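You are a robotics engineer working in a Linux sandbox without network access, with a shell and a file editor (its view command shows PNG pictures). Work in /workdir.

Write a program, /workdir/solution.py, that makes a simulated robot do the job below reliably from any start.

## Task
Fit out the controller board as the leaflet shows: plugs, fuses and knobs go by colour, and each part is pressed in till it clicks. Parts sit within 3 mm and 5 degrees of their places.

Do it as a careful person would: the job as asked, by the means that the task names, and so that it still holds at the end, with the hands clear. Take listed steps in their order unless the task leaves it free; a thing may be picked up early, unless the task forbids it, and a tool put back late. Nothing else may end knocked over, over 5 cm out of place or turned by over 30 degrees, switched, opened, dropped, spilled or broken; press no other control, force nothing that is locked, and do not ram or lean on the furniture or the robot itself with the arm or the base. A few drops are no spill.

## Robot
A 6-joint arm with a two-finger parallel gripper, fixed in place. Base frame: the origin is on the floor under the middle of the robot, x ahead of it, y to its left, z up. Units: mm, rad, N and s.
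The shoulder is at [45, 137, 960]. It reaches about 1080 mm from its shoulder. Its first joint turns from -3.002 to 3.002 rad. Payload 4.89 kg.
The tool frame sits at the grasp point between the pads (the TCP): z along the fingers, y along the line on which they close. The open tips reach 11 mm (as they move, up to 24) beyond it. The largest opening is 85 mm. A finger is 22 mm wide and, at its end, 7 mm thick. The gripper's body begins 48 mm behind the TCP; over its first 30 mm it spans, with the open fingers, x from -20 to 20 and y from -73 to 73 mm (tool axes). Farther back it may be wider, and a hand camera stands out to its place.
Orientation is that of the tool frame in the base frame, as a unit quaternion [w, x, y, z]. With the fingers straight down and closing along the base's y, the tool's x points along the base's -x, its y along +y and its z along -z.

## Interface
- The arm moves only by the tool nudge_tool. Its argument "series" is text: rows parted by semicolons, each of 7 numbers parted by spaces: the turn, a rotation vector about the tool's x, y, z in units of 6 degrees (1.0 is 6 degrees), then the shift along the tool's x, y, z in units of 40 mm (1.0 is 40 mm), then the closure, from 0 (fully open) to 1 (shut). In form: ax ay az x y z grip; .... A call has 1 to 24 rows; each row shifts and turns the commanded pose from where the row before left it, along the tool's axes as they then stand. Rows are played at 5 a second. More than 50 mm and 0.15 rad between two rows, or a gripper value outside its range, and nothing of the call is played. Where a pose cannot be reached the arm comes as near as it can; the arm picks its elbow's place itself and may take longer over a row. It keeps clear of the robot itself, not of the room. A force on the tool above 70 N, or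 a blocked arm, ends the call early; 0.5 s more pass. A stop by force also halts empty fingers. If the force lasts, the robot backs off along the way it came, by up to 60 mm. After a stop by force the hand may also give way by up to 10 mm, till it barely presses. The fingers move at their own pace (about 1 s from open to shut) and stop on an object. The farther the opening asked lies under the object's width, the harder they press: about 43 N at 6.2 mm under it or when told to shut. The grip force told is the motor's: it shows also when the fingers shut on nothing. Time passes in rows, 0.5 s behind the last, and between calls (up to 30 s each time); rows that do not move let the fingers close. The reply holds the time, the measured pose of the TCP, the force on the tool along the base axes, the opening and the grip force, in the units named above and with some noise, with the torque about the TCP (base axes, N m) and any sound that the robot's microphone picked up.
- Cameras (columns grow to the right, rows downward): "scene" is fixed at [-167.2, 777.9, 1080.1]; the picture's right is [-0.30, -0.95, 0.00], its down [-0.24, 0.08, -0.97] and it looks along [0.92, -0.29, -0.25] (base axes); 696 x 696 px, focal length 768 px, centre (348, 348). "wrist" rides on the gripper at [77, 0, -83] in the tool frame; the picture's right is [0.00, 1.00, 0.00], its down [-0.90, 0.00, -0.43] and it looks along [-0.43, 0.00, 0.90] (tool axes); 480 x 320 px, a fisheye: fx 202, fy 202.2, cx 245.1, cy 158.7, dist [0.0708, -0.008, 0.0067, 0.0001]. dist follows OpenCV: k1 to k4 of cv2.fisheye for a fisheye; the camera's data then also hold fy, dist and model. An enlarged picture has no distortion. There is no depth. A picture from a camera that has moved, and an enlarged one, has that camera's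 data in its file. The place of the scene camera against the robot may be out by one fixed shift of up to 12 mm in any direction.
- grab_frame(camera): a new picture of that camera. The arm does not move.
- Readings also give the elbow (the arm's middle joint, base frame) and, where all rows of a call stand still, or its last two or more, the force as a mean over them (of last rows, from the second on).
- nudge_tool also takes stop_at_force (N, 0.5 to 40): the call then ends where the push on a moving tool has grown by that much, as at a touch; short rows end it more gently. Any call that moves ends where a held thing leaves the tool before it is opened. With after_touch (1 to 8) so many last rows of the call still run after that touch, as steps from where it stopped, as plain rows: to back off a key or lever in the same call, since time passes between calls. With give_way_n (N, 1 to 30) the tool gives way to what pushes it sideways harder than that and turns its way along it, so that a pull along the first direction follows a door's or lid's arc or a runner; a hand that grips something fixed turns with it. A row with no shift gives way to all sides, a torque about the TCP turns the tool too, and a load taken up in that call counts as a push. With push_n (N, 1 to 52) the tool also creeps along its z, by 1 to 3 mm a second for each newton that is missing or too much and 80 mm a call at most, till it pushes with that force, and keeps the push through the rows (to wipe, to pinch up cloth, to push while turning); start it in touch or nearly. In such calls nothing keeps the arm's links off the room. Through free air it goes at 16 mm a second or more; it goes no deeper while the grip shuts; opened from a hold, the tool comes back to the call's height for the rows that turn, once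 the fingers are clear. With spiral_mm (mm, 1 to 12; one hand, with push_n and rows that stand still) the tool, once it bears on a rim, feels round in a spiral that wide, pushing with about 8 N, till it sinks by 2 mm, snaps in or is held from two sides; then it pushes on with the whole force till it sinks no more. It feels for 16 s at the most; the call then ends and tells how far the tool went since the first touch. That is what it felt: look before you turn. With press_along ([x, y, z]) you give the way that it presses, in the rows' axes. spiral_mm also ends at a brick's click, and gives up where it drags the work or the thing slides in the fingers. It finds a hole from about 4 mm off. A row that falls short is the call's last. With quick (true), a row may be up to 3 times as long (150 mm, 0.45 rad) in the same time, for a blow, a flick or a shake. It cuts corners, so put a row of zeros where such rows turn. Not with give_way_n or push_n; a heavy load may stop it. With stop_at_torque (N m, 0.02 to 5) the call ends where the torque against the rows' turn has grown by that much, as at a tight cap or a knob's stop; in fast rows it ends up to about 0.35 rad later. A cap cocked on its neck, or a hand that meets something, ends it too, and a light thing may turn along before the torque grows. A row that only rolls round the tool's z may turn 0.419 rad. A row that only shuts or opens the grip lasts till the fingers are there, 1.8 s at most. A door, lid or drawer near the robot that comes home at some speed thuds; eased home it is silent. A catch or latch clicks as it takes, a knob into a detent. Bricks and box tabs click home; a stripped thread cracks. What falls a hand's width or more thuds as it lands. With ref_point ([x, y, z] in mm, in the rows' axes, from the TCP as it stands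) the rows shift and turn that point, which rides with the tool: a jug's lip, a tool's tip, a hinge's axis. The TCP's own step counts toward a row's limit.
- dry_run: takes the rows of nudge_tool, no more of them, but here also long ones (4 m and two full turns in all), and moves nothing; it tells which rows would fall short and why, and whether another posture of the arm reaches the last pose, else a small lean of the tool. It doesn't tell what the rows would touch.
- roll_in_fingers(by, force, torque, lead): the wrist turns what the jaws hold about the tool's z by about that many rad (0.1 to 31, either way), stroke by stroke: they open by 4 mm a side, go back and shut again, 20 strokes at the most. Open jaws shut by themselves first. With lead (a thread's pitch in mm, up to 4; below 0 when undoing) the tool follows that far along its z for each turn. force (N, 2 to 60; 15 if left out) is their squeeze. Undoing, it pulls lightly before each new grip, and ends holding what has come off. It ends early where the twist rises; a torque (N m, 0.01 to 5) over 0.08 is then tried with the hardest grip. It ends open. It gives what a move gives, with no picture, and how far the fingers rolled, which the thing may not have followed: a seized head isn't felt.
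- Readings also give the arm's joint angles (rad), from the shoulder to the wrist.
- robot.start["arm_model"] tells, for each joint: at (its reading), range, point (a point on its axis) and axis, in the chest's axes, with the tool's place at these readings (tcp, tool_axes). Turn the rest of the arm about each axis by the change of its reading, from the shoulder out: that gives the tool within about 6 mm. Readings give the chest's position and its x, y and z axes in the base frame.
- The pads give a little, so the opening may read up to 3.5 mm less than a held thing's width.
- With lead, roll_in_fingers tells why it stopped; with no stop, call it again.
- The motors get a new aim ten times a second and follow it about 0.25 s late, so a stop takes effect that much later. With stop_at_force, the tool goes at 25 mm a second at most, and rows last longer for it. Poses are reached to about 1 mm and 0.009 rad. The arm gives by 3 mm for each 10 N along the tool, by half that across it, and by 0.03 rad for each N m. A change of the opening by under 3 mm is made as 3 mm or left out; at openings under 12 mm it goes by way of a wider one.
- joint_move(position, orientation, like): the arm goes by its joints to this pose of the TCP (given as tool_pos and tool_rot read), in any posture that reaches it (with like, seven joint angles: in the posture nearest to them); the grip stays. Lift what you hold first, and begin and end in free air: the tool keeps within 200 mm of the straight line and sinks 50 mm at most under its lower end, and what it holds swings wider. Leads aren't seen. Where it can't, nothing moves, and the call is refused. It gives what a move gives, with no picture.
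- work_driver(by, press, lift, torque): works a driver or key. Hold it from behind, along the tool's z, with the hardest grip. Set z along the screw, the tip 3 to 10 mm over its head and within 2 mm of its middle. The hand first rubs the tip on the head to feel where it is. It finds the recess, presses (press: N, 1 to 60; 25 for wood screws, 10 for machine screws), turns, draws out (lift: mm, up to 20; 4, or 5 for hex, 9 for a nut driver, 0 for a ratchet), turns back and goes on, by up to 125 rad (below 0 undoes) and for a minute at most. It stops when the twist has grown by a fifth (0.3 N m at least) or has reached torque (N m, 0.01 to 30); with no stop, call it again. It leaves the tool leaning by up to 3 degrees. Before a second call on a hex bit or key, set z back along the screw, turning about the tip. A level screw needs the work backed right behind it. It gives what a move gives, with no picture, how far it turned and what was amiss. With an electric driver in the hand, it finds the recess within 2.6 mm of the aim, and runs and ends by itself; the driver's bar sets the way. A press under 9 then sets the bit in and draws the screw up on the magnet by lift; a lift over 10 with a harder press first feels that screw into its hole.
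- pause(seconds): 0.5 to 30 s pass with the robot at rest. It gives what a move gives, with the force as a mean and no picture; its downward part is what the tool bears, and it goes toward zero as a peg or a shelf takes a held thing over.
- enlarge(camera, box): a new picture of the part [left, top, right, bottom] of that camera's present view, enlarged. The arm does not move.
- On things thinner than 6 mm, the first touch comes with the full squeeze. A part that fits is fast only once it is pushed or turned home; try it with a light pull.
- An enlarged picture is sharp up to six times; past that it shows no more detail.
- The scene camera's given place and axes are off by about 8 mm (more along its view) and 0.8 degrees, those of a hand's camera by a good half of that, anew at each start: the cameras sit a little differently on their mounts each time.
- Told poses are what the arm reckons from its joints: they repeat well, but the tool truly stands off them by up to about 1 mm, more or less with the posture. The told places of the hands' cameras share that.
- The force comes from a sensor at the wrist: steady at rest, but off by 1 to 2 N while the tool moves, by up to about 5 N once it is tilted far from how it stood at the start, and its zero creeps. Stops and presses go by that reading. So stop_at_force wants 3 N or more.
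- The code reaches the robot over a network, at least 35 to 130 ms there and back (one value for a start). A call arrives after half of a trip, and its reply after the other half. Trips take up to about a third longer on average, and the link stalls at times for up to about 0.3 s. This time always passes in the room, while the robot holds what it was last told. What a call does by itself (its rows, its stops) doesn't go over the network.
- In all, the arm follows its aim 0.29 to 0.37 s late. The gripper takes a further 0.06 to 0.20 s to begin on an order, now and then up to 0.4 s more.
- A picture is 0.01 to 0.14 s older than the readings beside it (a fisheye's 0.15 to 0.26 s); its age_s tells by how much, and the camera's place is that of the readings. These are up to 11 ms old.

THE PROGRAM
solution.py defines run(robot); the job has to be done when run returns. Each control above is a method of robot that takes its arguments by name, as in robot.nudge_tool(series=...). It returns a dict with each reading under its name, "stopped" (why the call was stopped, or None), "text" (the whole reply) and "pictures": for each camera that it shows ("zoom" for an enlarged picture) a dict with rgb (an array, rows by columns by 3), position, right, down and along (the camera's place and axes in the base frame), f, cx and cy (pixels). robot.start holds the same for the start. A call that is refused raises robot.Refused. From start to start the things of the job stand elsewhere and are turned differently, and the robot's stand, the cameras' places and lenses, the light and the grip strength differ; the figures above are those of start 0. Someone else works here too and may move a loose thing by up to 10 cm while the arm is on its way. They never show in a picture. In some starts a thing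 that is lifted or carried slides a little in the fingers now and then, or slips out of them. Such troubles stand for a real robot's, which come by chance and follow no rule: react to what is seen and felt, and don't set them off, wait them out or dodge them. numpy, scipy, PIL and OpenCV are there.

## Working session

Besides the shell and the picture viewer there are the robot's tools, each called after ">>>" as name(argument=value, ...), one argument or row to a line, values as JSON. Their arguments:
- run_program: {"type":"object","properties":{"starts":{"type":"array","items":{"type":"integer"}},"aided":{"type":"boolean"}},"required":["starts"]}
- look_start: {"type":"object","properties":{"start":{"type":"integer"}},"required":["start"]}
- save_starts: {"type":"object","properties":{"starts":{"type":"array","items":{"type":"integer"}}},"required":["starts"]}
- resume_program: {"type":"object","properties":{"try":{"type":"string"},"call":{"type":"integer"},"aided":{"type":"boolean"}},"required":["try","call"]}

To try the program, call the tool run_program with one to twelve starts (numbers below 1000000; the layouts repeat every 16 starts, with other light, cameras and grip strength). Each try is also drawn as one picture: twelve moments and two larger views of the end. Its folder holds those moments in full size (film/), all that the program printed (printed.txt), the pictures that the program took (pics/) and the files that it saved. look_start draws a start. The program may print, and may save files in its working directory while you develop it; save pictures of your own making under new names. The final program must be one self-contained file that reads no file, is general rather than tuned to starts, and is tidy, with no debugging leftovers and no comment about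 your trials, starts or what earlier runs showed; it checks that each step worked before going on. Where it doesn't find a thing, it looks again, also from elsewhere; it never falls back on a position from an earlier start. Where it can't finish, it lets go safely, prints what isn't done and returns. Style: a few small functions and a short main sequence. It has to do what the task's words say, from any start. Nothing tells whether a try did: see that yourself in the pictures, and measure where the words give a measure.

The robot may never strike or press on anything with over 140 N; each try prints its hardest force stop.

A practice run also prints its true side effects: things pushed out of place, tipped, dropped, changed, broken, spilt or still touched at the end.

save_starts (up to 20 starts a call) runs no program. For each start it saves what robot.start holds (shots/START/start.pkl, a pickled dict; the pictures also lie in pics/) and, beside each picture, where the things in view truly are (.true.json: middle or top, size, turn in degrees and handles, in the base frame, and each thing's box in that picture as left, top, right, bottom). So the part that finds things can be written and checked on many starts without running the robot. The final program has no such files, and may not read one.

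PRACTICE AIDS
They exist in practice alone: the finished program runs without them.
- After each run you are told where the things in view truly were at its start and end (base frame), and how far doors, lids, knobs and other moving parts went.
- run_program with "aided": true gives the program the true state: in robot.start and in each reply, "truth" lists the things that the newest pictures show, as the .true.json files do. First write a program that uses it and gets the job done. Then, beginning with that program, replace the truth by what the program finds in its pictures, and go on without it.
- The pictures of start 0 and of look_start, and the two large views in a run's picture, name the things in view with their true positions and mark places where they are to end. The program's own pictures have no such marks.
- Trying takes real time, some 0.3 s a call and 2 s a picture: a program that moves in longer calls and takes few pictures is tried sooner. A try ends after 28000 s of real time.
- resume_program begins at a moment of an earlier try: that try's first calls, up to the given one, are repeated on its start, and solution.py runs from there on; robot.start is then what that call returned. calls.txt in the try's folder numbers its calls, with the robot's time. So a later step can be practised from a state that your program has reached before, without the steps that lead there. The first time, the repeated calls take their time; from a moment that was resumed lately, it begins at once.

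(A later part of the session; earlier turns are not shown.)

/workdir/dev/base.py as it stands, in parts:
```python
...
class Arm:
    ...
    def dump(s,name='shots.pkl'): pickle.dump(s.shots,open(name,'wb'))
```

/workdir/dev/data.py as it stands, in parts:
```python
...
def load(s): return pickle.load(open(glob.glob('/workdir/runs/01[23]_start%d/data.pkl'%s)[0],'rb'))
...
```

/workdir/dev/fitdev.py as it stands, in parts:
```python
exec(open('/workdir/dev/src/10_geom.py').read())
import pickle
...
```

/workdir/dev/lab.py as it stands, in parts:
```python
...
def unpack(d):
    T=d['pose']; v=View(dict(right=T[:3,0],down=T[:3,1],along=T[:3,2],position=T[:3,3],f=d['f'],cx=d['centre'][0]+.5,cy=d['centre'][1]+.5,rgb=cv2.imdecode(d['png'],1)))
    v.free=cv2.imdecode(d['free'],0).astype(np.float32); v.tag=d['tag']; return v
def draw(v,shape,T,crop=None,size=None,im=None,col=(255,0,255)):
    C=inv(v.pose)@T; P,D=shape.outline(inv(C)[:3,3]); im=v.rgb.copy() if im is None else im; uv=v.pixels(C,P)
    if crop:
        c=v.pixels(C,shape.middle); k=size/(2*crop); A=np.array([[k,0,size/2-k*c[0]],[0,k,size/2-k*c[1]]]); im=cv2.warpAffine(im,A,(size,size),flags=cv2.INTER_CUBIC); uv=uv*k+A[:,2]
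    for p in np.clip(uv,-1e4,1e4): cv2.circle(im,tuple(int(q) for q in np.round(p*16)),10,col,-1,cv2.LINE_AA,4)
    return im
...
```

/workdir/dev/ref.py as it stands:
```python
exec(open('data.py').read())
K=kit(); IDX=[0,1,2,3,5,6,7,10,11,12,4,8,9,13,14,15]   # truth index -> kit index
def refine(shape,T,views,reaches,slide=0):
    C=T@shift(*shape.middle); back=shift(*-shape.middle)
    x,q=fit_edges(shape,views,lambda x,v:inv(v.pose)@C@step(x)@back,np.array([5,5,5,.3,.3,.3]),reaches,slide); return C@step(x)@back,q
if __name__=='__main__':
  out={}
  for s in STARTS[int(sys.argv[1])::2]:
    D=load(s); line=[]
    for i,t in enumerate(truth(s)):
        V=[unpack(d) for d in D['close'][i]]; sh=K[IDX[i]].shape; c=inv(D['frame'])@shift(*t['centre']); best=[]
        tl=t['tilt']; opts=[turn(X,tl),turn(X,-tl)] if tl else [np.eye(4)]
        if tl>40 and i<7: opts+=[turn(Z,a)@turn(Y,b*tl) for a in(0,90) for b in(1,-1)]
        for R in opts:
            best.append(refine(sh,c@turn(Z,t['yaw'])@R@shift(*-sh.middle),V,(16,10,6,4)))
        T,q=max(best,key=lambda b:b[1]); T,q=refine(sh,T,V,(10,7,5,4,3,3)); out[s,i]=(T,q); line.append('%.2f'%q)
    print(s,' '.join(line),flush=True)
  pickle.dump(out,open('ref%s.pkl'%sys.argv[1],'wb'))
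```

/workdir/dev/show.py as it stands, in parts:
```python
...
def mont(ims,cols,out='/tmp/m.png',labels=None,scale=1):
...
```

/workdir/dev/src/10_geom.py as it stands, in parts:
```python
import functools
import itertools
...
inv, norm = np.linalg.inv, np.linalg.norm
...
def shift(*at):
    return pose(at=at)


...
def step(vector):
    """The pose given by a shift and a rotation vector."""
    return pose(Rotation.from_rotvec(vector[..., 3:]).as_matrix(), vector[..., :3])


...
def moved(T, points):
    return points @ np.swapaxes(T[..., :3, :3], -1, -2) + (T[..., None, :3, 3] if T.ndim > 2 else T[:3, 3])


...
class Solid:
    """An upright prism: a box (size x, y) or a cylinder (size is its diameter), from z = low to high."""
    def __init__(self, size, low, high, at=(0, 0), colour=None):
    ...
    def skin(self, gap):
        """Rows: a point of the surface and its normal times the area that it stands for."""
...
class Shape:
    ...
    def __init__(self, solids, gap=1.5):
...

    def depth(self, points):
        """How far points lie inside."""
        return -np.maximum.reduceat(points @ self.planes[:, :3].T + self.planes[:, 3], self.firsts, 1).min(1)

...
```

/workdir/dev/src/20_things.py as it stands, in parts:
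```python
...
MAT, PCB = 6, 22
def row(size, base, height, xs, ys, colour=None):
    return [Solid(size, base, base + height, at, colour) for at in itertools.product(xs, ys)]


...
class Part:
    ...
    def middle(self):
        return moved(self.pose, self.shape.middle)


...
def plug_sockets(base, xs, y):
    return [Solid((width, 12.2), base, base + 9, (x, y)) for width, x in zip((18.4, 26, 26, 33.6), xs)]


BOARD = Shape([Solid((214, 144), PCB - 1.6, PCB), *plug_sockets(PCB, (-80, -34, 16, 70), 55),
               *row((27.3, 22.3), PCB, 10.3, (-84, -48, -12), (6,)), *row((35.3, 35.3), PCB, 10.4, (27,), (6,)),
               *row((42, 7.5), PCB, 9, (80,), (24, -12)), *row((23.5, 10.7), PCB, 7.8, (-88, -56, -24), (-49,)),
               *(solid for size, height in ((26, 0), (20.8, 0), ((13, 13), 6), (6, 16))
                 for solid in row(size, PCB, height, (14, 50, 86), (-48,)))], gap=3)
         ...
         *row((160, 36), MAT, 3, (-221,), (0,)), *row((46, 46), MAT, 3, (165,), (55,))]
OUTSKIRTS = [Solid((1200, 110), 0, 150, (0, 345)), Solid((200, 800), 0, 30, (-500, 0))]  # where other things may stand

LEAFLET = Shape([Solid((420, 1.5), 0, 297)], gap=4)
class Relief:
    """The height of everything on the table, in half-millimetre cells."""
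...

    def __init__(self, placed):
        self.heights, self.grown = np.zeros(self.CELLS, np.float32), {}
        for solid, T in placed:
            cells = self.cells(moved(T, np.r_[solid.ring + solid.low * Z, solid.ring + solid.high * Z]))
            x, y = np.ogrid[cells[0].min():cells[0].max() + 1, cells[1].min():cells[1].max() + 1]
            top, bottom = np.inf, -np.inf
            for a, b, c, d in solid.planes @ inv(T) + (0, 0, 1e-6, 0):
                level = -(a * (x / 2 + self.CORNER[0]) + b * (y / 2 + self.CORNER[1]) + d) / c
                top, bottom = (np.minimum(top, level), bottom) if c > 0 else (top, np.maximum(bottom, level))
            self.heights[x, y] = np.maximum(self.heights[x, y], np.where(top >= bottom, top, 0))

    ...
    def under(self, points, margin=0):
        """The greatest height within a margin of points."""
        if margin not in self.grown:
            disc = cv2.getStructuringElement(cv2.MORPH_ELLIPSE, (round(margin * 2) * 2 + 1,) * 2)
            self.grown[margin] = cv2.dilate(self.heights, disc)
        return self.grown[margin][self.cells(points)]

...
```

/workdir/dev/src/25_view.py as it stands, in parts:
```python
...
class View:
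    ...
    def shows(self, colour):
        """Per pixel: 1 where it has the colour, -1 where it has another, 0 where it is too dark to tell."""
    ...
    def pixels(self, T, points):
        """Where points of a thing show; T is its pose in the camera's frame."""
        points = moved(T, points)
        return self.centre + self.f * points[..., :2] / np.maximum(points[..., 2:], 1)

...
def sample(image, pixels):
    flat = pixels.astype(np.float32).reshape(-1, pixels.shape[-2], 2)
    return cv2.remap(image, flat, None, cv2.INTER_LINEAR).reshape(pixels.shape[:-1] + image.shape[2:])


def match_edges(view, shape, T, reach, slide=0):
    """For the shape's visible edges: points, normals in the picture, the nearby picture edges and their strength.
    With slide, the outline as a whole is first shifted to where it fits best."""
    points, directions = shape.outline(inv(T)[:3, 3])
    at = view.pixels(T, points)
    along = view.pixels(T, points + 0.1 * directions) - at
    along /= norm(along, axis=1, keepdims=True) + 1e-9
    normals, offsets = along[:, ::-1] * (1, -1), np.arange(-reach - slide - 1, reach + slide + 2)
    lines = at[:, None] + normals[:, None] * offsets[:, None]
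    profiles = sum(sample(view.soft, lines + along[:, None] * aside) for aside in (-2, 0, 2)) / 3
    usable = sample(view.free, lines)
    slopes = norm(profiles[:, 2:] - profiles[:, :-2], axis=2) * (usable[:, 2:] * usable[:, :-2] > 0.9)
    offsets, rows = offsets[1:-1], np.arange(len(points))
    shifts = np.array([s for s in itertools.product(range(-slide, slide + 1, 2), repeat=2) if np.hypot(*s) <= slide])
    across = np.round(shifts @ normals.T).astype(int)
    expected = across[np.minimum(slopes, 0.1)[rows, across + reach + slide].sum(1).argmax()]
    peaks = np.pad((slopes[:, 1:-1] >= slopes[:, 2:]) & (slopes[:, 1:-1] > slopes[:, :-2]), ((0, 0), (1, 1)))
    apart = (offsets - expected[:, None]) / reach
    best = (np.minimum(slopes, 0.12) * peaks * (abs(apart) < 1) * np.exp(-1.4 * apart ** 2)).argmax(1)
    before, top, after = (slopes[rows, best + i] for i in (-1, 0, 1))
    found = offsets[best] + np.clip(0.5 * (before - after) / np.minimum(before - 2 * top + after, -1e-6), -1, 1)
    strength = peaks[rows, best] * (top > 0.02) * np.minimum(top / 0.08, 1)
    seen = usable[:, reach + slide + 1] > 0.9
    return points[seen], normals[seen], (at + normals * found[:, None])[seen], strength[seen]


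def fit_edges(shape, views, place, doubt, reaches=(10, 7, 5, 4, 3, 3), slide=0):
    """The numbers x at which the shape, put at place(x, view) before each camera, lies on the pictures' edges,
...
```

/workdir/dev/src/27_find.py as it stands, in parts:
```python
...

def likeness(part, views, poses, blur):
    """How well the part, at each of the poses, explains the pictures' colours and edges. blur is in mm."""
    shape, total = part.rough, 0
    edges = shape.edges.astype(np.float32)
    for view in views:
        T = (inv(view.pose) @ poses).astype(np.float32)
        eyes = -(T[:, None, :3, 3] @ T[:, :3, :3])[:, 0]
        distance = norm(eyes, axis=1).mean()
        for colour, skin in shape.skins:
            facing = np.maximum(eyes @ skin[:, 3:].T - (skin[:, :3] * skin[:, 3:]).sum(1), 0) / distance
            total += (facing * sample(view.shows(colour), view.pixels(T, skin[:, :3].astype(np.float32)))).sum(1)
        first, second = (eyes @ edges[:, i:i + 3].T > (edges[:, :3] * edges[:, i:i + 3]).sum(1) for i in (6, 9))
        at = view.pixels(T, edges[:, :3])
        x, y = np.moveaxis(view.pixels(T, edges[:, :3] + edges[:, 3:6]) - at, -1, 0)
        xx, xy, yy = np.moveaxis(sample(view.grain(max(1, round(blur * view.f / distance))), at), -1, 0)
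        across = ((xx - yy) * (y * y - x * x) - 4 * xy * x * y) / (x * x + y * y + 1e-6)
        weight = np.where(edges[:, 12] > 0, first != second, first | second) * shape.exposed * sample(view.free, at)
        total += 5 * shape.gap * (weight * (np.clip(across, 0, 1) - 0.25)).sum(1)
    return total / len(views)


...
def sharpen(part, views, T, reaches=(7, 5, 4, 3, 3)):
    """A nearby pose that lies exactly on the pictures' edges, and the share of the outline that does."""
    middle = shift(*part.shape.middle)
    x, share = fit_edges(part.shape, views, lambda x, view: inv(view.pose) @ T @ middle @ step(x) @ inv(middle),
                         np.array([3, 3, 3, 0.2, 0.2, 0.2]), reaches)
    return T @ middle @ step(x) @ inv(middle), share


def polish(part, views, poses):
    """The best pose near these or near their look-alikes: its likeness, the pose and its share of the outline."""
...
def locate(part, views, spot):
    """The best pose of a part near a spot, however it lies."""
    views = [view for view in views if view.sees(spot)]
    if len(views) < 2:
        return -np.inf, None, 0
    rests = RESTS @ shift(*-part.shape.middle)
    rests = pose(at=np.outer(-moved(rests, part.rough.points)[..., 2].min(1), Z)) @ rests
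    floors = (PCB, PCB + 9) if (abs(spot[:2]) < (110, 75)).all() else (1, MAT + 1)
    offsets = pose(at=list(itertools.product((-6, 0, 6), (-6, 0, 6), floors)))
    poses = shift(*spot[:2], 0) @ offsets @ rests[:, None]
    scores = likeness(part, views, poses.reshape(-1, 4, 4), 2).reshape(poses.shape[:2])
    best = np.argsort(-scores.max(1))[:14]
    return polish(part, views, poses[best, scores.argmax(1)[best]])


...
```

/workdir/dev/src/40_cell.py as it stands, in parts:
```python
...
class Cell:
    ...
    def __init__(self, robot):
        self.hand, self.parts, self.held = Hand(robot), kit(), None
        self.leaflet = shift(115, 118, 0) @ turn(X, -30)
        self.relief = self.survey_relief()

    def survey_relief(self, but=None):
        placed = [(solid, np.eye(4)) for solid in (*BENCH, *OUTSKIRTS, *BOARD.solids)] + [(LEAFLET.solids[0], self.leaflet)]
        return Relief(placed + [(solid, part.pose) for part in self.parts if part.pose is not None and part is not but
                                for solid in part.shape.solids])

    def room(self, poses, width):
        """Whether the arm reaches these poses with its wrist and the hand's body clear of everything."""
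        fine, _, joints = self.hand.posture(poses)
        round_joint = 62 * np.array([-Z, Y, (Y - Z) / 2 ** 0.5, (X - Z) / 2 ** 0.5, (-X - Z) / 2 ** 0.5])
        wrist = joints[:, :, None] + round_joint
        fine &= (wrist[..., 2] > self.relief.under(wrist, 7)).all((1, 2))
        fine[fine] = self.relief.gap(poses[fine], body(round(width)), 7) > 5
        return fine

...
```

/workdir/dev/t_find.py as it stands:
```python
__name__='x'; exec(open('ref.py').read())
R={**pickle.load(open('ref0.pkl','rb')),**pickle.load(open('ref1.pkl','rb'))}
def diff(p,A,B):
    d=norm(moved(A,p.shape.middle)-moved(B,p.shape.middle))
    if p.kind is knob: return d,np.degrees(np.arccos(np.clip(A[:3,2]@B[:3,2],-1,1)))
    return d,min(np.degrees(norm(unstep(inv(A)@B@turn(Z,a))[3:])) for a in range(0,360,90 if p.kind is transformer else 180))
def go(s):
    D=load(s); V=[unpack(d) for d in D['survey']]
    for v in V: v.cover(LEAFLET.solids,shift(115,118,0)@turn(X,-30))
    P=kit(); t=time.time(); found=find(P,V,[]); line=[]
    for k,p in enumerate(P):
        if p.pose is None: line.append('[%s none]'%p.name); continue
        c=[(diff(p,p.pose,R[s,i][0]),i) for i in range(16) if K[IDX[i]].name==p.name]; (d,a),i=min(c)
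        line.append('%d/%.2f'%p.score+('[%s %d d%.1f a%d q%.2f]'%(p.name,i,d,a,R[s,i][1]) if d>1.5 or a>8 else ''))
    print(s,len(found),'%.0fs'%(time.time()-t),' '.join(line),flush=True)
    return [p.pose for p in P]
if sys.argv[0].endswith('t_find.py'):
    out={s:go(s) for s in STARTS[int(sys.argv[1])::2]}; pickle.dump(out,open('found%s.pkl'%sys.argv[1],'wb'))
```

```bash
cd /workdir/dev; cat > t_close.py <<'EOF'
exec(open('t_find.py').read().split('def go')[0])
out={}
for s in STARTS[int(sys.argv[1])::2]:
    D=load(s); line=[]; t=time.time()
    for i in range(16):
        p=K[IDX[i]]; V=[unpack(d) for k,d in enumerate(D['close'][i]) if str(k) in sys.argv[2]]
        sc,T,q=locate(p,V,moved(R[s,i][0],p.shape.middle)+RANDOM.normal(size=3)*2); out[s,i]=(T,q,sc)
        d,a=diff(p,T,R[s,i][0]); ref=likeness(p,V,R[s,i][0][None],.3)[0]
        line.append('%.2f'%q+('[%s d%.1f a%d %d ref %d]'%(p.name,d,a,sc,ref) if d>.6 or a>3 else ''))
    print(s,'%.0fs'%(time.time()-t),' '.join(line),flush=True)
pickle.dump(out,open('close%s.pkl'%sys.argv[1],'wb'))
EOF
export OMP_NUM_THREADS=1 OPENBLAS_NUM_THREADS=1; time (python3 t_close.py 0 0123 & python3 t_close.py 1 0123; wait)
```

```text
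33 17s 0.85 0.73 0.76 0.74 0.84 0.80 0.82 0.82 0.79 0.81 0.58 0.57 0.75 0.27[red knob d0.3 a4 131 ref 149] 0.59 0.56
16 17s 0.78 0.72 0.72 0.75 0.76 0.74 0.80 0.78 0.77 0.79 0.47 0.79 0.66 0.59 0.55 0.59
3 17s 0.70 0.67 0.73 0.60 0.54 0.72 0.80 0.67 0.75 0.74 0.46 0.61 0.68 0.57 0.53 0.54
2 18s 0.86 0.81 0.88 0.76 0.74 0.77 0.77 0.78 0.79 0.86 0.57 0.86 0.82[purple card d0.5 a10 1864 ref 1196] 0.63 0.61 0.66
5 17s 0.74 0.81 0.59 0.71 0.73 0.65 0.74 0.82 0.81 0.87 0.54 0.75 0.72 0.59 0.55 0.67
4 16s 0.81 0.77 0.68 0.79 0.81 0.75 0.68 0.74 0.68 0.66 0.48 0.77 0.70 0.63 0.53 0.56
23 16s 0.81 0.76 0.74 0.56 0.64 0.72 0.81 0.83 0.76 0.84 0.59 0.78 0.76 0.58 0.62 0.57[blue knob d0.7 a2 757 ref 696]
6 16s 0.69 0.67[orange plug d0.7 a3 845 ref 797] 0.68 0.72 0.79 0.83 0.84 0.66 0.81 0.84 0.52 0.81 0.81 0.59 0.66 0.56
9 17s 0.77 0.79 0.63 0.66 0.75 0.77 0.66[white relay d1.3 a71 1199 ref 616] 0.74 0.70 0.83 0.55 0.80 0.66 0.58 0.53 0.63
8 18s 0.87 0.79 0.66 0.71 0.74 0.66 0.72 0.59[red fuse d0.7 a4 406 ref 377] 0.85 0.80 0.57 0.73 0.82 0.60 0.55 0.61
11 17s 0.56 0.60 0.52 0.74 0.69 0.83 0.71 0.75 0.75 0.85 0.43 0.74 0.81 0.64 0.58 0.53[blue knob d0.4 a3 656 ref 588]
10 18s 0.72 0.80 0.66 0.67 0.15[white relay d10.8 a90 -425 ref -721] 0.81 0.66 0.71 0.75 0.57[yellow fuse d0.5 a3 387 ref 363] 0.56 0.69 0.70 0.60 0.60 0.58
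13 17s 0.67 0.76 0.65 0.72 0.75 0.78 0.73 0.83 0.80 0.74 0.55 0.87 0.78 0.57 0.57 0.62
12 18s 0.70 0.78 0.61 0.62 0.71 0.60 0.71 0.73 0.32[blue fuse d11.5 a13 178 ref 314] 0.77 0.47 0.64 0.55 0.53 0.48 0.44
15 17s 0.83 0.84 0.83 0.62 0.80 0.74 0.72 0.81 0.76 0.81 0.48 0.69 0.72 0.60 0.63 0.57
14 18s 0.80 0.74 0.57 0.67 0.79 0.68 0.79 0.86 0.76 0.74 0.54 0.84 0.65 0.63 0.49 0.55
real	2m19.502s
user	4m31.836s
sys	0m1.759s
```

```bash
cd /workdir/dev; cat > v2.py <<'EOF'
exec(open('t_find.py').read().split('def go')[0])
C={**pickle.load(open('close0.pkl','rb')),**pickle.load(open('close1.pkl','rb'))}
ims=[];lab=[]
for s,i in eval(sys.argv[1]):
    D=load(s); p=K[IDX[i]]
    for d in D['close'][i]:
        v=unpack(d); ims.append(draw(v,p.shape,C[s,i][0],125,250)); lab.append((s,i))
    for d in D['close'][i][:2]: v=unpack(d); ims.append(cv2.resize(((v.shows(p.colour)+1)*127).astype(np.uint8),(250,250))); lab.append('')
mont(ims,6,labels=lab)
EOF
python3 v2.py "((12,8),(2,15),(6,14),(9,14),(5,15))"
```

```text
(no output)
```

View /tmp/m.png

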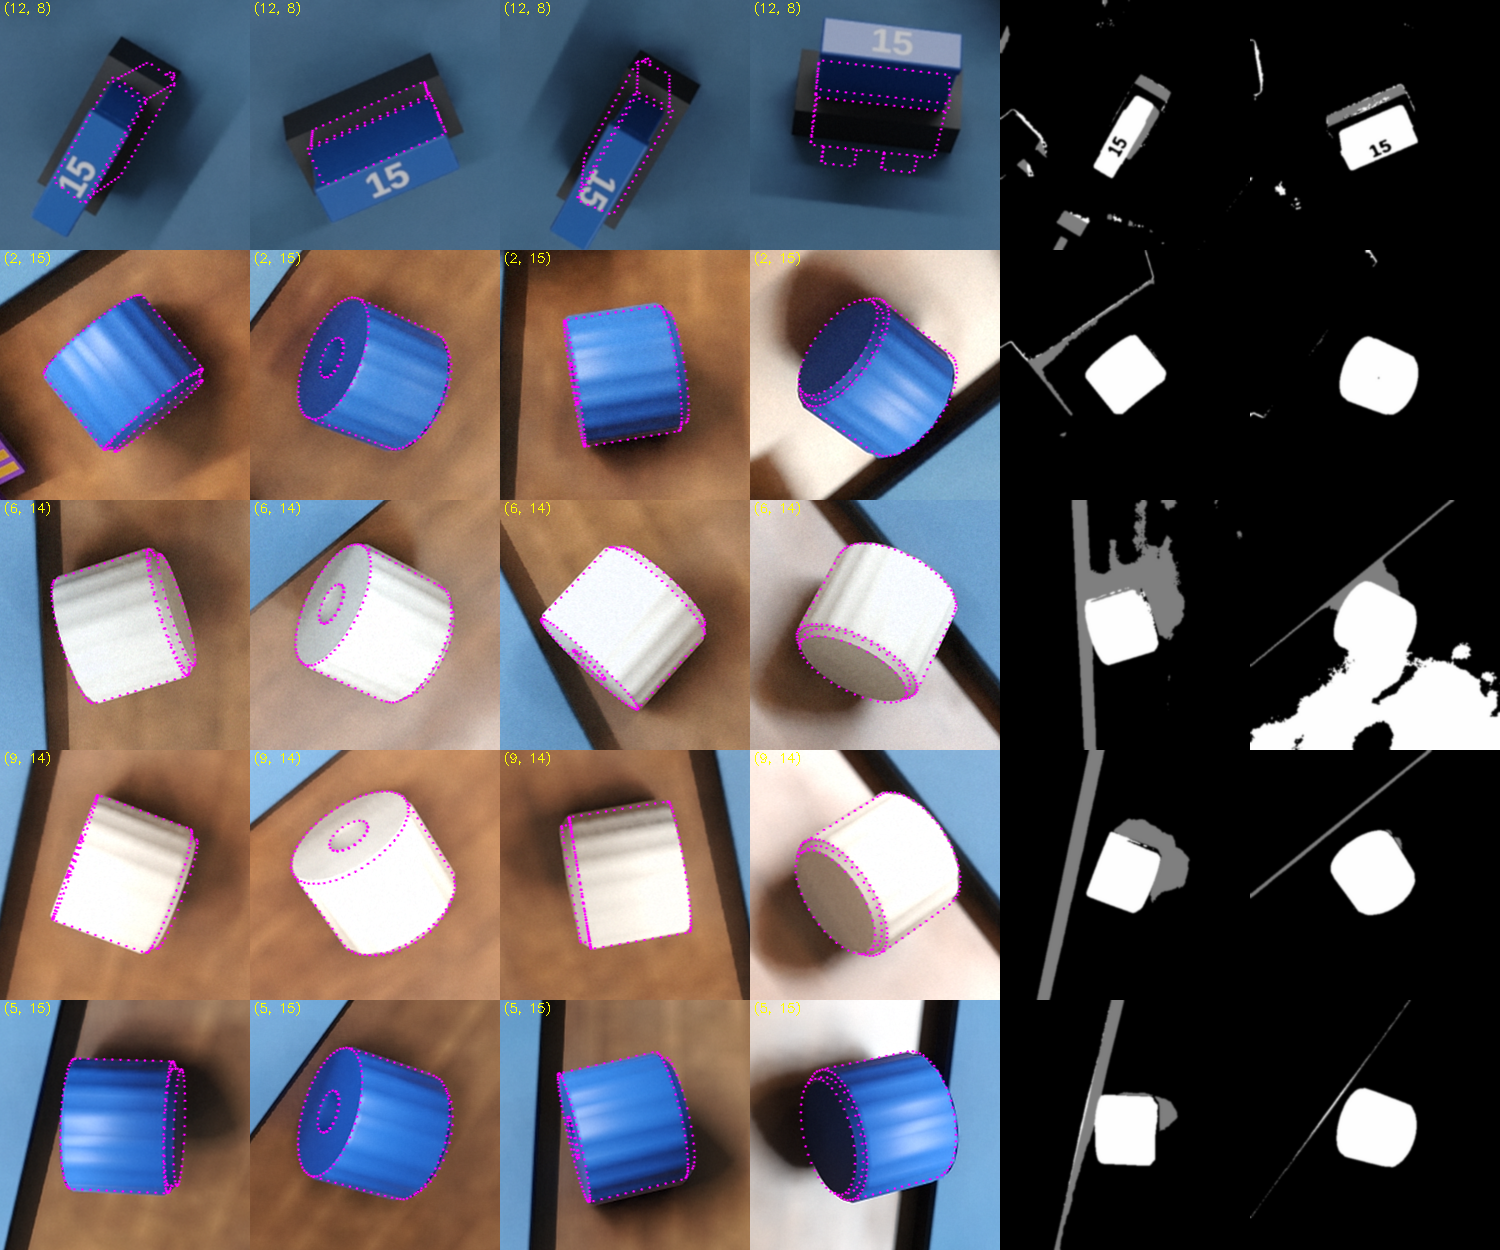

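```bash
cd /workdir/dev/src; python3 - <<'EOF'
s=open('20_things.py').read()
a=s.index('BENCH = '); b=s.index('OUTSKIRTS')
s=s[:a]+'''FLOORS = [Solid((640, 200), 0, MAT), Solid((222, 152), MAT, PCB - 2), BOARD.solids[0],
          *row((160, 36), MAT, 3, (-221,), (0,)), *row((46, 46), MAT, 3, (165,), (55,))]
HOLDERS = [*plug_sockets(MAT, (-280, -236, -192, -148), 62), *row((23.5, 10.7), MAT, 7.8, (-275, -220, -165), (-62,)),
           *row((42, 7.5), MAT, 9, (250,), (70, 16))]
'''+s[b:]
s=s.replace('''    def __init__(self, placed):
        self.heights, self.grown = np.zeros(self.CELLS, np.float32), {}
        for solid, T in placed:
''','''    def __init__(self, fixed, placed=()):
        self.heights, self.grown = np.zeros(self.CELLS, np.float32), {}
        for solid, T in [*((solid, np.eye(4)) for solid in fixed), *placed]:
''')
s+='''

FLOOR, FITTINGS = Relief(FLOORS), Relief(FLOORS + HOLDERS + BOARD.solids)
'''
open('20_things.py','w').write(s)
s=open('27_find.py').read()
s=s.replace('''    shape, total = part.rough, 0
    edges = shape.edges.astype(np.float32)
''','''    shape, total = part.rough, 0
    edges, points = shape.edges.astype(np.float32), moved(poses, shape.points)
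    sunk = (FLOOR.under(points) - points[..., 2] - 1.5).clip(0, 3).sum(1)
    exposed = shape.exposed * in_the_open(points)
    skins = [(colour, skin.astype(np.float32), in_the_open(moved(poses, skin[:, :3]))) for colour, skin in shape.skins]
''')
s=s.replace('''        for colour, skin in shape.skins:''','''        for colour, skin, bare in skins:''')
s=s.replace('''(facing * sample(view.shows(colour), view.pixels(T, skin[:, :3].astype(np.float32))))''','''(facing * bare * sample(view.shows(colour), view.pixels(T, skin[:, :3])))''')
s=s.replace("* shape.exposed * sample","* exposed * sample")
s=s.replace("    return total / len(views)","    return total / len(views) - 2 * shape.gap * sunk")
s=s.replace('''def likeness''','''def in_the_open(points):
    """Whether points stand out of the holders and sockets."""
    return points[..., 2] > FITTINGS.under(points) - 1.5


def likeness''')
s=s.replace('''    x, share = fit_edges(part.shape, views, lambda x, view: inv(view.pose) @ T @ middle @ step(x) @ inv(middle),
                         np.array([3, 3, 3, 0.2, 0.2, 0.2]), reaches)''','''    shape = part.shape.with_edges(in_the_open(moved(T, part.shape.points)))
    x, share = fit_edges(shape, views, lambda x, view: inv(view.pose) @ T @ middle @ step(x) @ inv(middle),
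                         np.array([3, 3, 3, 0.2, 0.2, 0.2]), reaches)''')
s=s.replace('''    return polish(part, views, poses[best, scores.argmax(1)[best]])''','''    standing = [shift(*holder.middle[:2], MAT + 1) for holder in HOLDERS if norm((holder.middle - spot)[:2]) < 12]
    return polish(part, views, np.array([*poses[best, scores.argmax(1)[best]], *standing]))''')
open('27_find.py','w').write(s)
s=open('10_geom.py').read()
s=s.replace("import functools","import copy\nimport functools")
s=s.replace('''    def depth(self''','''    def with_edges(self, kept):
        other = copy.copy(self)
        other.edges = self.edges[kept]
        return other

    def depth(self''')
open('10_geom.py','w').write(s)
s=open('25_view.py').read()
s=s.replace('''    at = view.pixels(T, points)
    along''','''    if not len(points):
        return points, np.zeros((0, 2)), np.zeros((0, 2)), np.zeros(0)
    at = view.pixels(T, points)
    along''')
open('25_view.py','w').write(s)
s=open('40_cell.py').read()
a=s.index('    def survey_relief'); b=s.index('    def room')
s=s[:a]+'''    def map(self, but=None):
        """Renews the relief from the parts' poses."""
        parts = [(solid, part.pose) for part in self.parts if part.pose is not None and part is not but for solid in part.shape.solids]
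        self.relief = Relief(FLOORS + HOLDERS + BOARD.solids + OUTSKIRTS, [(LEAFLET.solids[0], self.leaflet), *parts])

'''+s[b:]
s=s.replace("self.relief = self.survey_relief()","self.map()")
open('40_cell.py','w').write(s)
EOF
cd ..; export OMP_NUM_THREADS=1 OPENBLAS_NUM_THREADS=1; time (python3 t_close.py 0 023 & python3 t_close.py 1 023; wait)
```

```text
33 13s 0.81 0.70 0.79 0.74 0.81 0.85 0.82 0.86 0.80 0.80 0.55 0.55 0.72 0.26[red knob d2.5 a122 160 ref -75] 0.63 0.59
16 13s 0.78 0.71 0.75 0.80 0.77 0.74 0.82 0.72 0.78 0.82 0.49 0.77 0.66 0.55 0.60 0.59
2 13s 0.84 0.81 0.87 0.82 0.82 0.82 0.80 0.91 0.82 0.83 0.56 0.85 0.81[purple card d0.4 a11 1989 ref 1378] 0.66 0.69 0.72
3 13s 0.74 0.73 0.76 0.64 0.51 0.80 0.79 0.62[red fuse d0.5 a5 760 ref 770] 0.67 0.73 0.43 0.67 0.66 0.58 0.52 0.57
4 14s 0.77 0.73 0.74 0.83 0.84 0.76 0.64 0.74 0.46[blue fuse d5.5 a177 380 ref 353] 0.82 0.53 0.76 0.73 0.63 0.51 0.58
5 14s 0.74 0.80 0.64 0.75 0.73 0.66 0.80 0.80 0.76 0.89 0.50 0.75 0.69 0.63 0.58 0.66
23 14s 0.84 0.80 0.74 0.71 0.58 0.75 0.79 0.72 0.74 0.84 0.58 0.83 0.82 0.60 0.61 0.57[blue knob d0.6 a1 779 ref 731]
6 15s 0.75 0.80 0.78 0.73 0.80 0.83 0.89 0.74 0.87 0.85 0.54 0.80 0.85 0.65 0.62 0.56
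9 14s 0.77 0.83 0.58 0.75 0.75 0.77 0.62[white relay d1.2 a71 1139 ref 318] 0.78 0.83 0.84 0.59 0.73 0.68 0.60 0.52 0.64
8 14s 0.86 0.77 0.70 0.72 0.69 0.66 0.84 0.83 0.86 0.79 0.56 0.78 0.80 0.61 0.58 0.63
11 14s 0.76 0.65 0.62[blue plug d0.8 a2 654 ref 595] 0.70 0.65 0.85 0.69 0.84 0.75 0.90 0.48 0.77 0.75 0.61 0.56 0.56[blue knob d0.4 a3 657 ref 609]
10 14s 0.74 0.81 0.72 0.74 0.17[white relay d13.3 a118 -357 ref -682] 0.78 0.61 0.70 0.75 0.71 0.52 0.70[purple card d0.7 a0 1798 ref 1676] 0.63 0.61 0.64 0.58
13 14s 0.70 0.83 0.67 0.72 0.78 0.72 0.77 0.83 0.74 0.69 0.54 0.88 0.86 0.59 0.58 0.60
12 14s 0.71 0.84 0.73 0.70 0.68 0.59[white relay d0.7 a0 1143 ref 1095] 0.84 0.73 0.62 0.80 0.50 0.66 0.55[purple card d1.3 a0 1659 ref 1562] 0.60 0.50 0.49
15 13s 0.85 0.83 0.87 0.72 0.79 0.74 0.79 0.83 0.78 0.77 0.47 0.69 0.65 0.61 0.66 0.62
14 13s 0.78 0.80 0.61 0.73 0.83 0.69 0.79 0.90 0.72 0.78 0.55 0.82 0.59 0.66 0.51 0.52
real	1m49.849s
user	3m37.292s
sys	0m0.920s
```

```bash
cd /workdir/dev; python3 - <<'EOF'
s=open('src/27_find.py').read()
s=s.replace('''    sunk = (FLOOR.under(points) - points[..., 2] - 1.5).clip(0, 3).sum(1)
''','''    ground = np.where(poses[:, 2:3, 2] > 0.97, FLOOR.under(points), FITTINGS.under(points))
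    sunk = (ground - points[..., 2] - 1.5).clip(0, 3).sum(1)
''')
s=s.replace("- 2 * shape.gap * sunk","- 2 * shape.gap * sunk - 30 * (poses[:, 2, 2] < -0.8)")
open('src/27_find.py','w').write(s)
EOF
sed -i 's/draw(v,p.shape,C\[s,i\]\[0\],125,250)/draw(v,p.shape,C[s,i][0],190,380)/; /shows/d; s/mont(ims,6/mont(ims,4/' v2.py; python3 v2.py "((12,12),(10,11),(3,10))"
```

```text
(no output)
```

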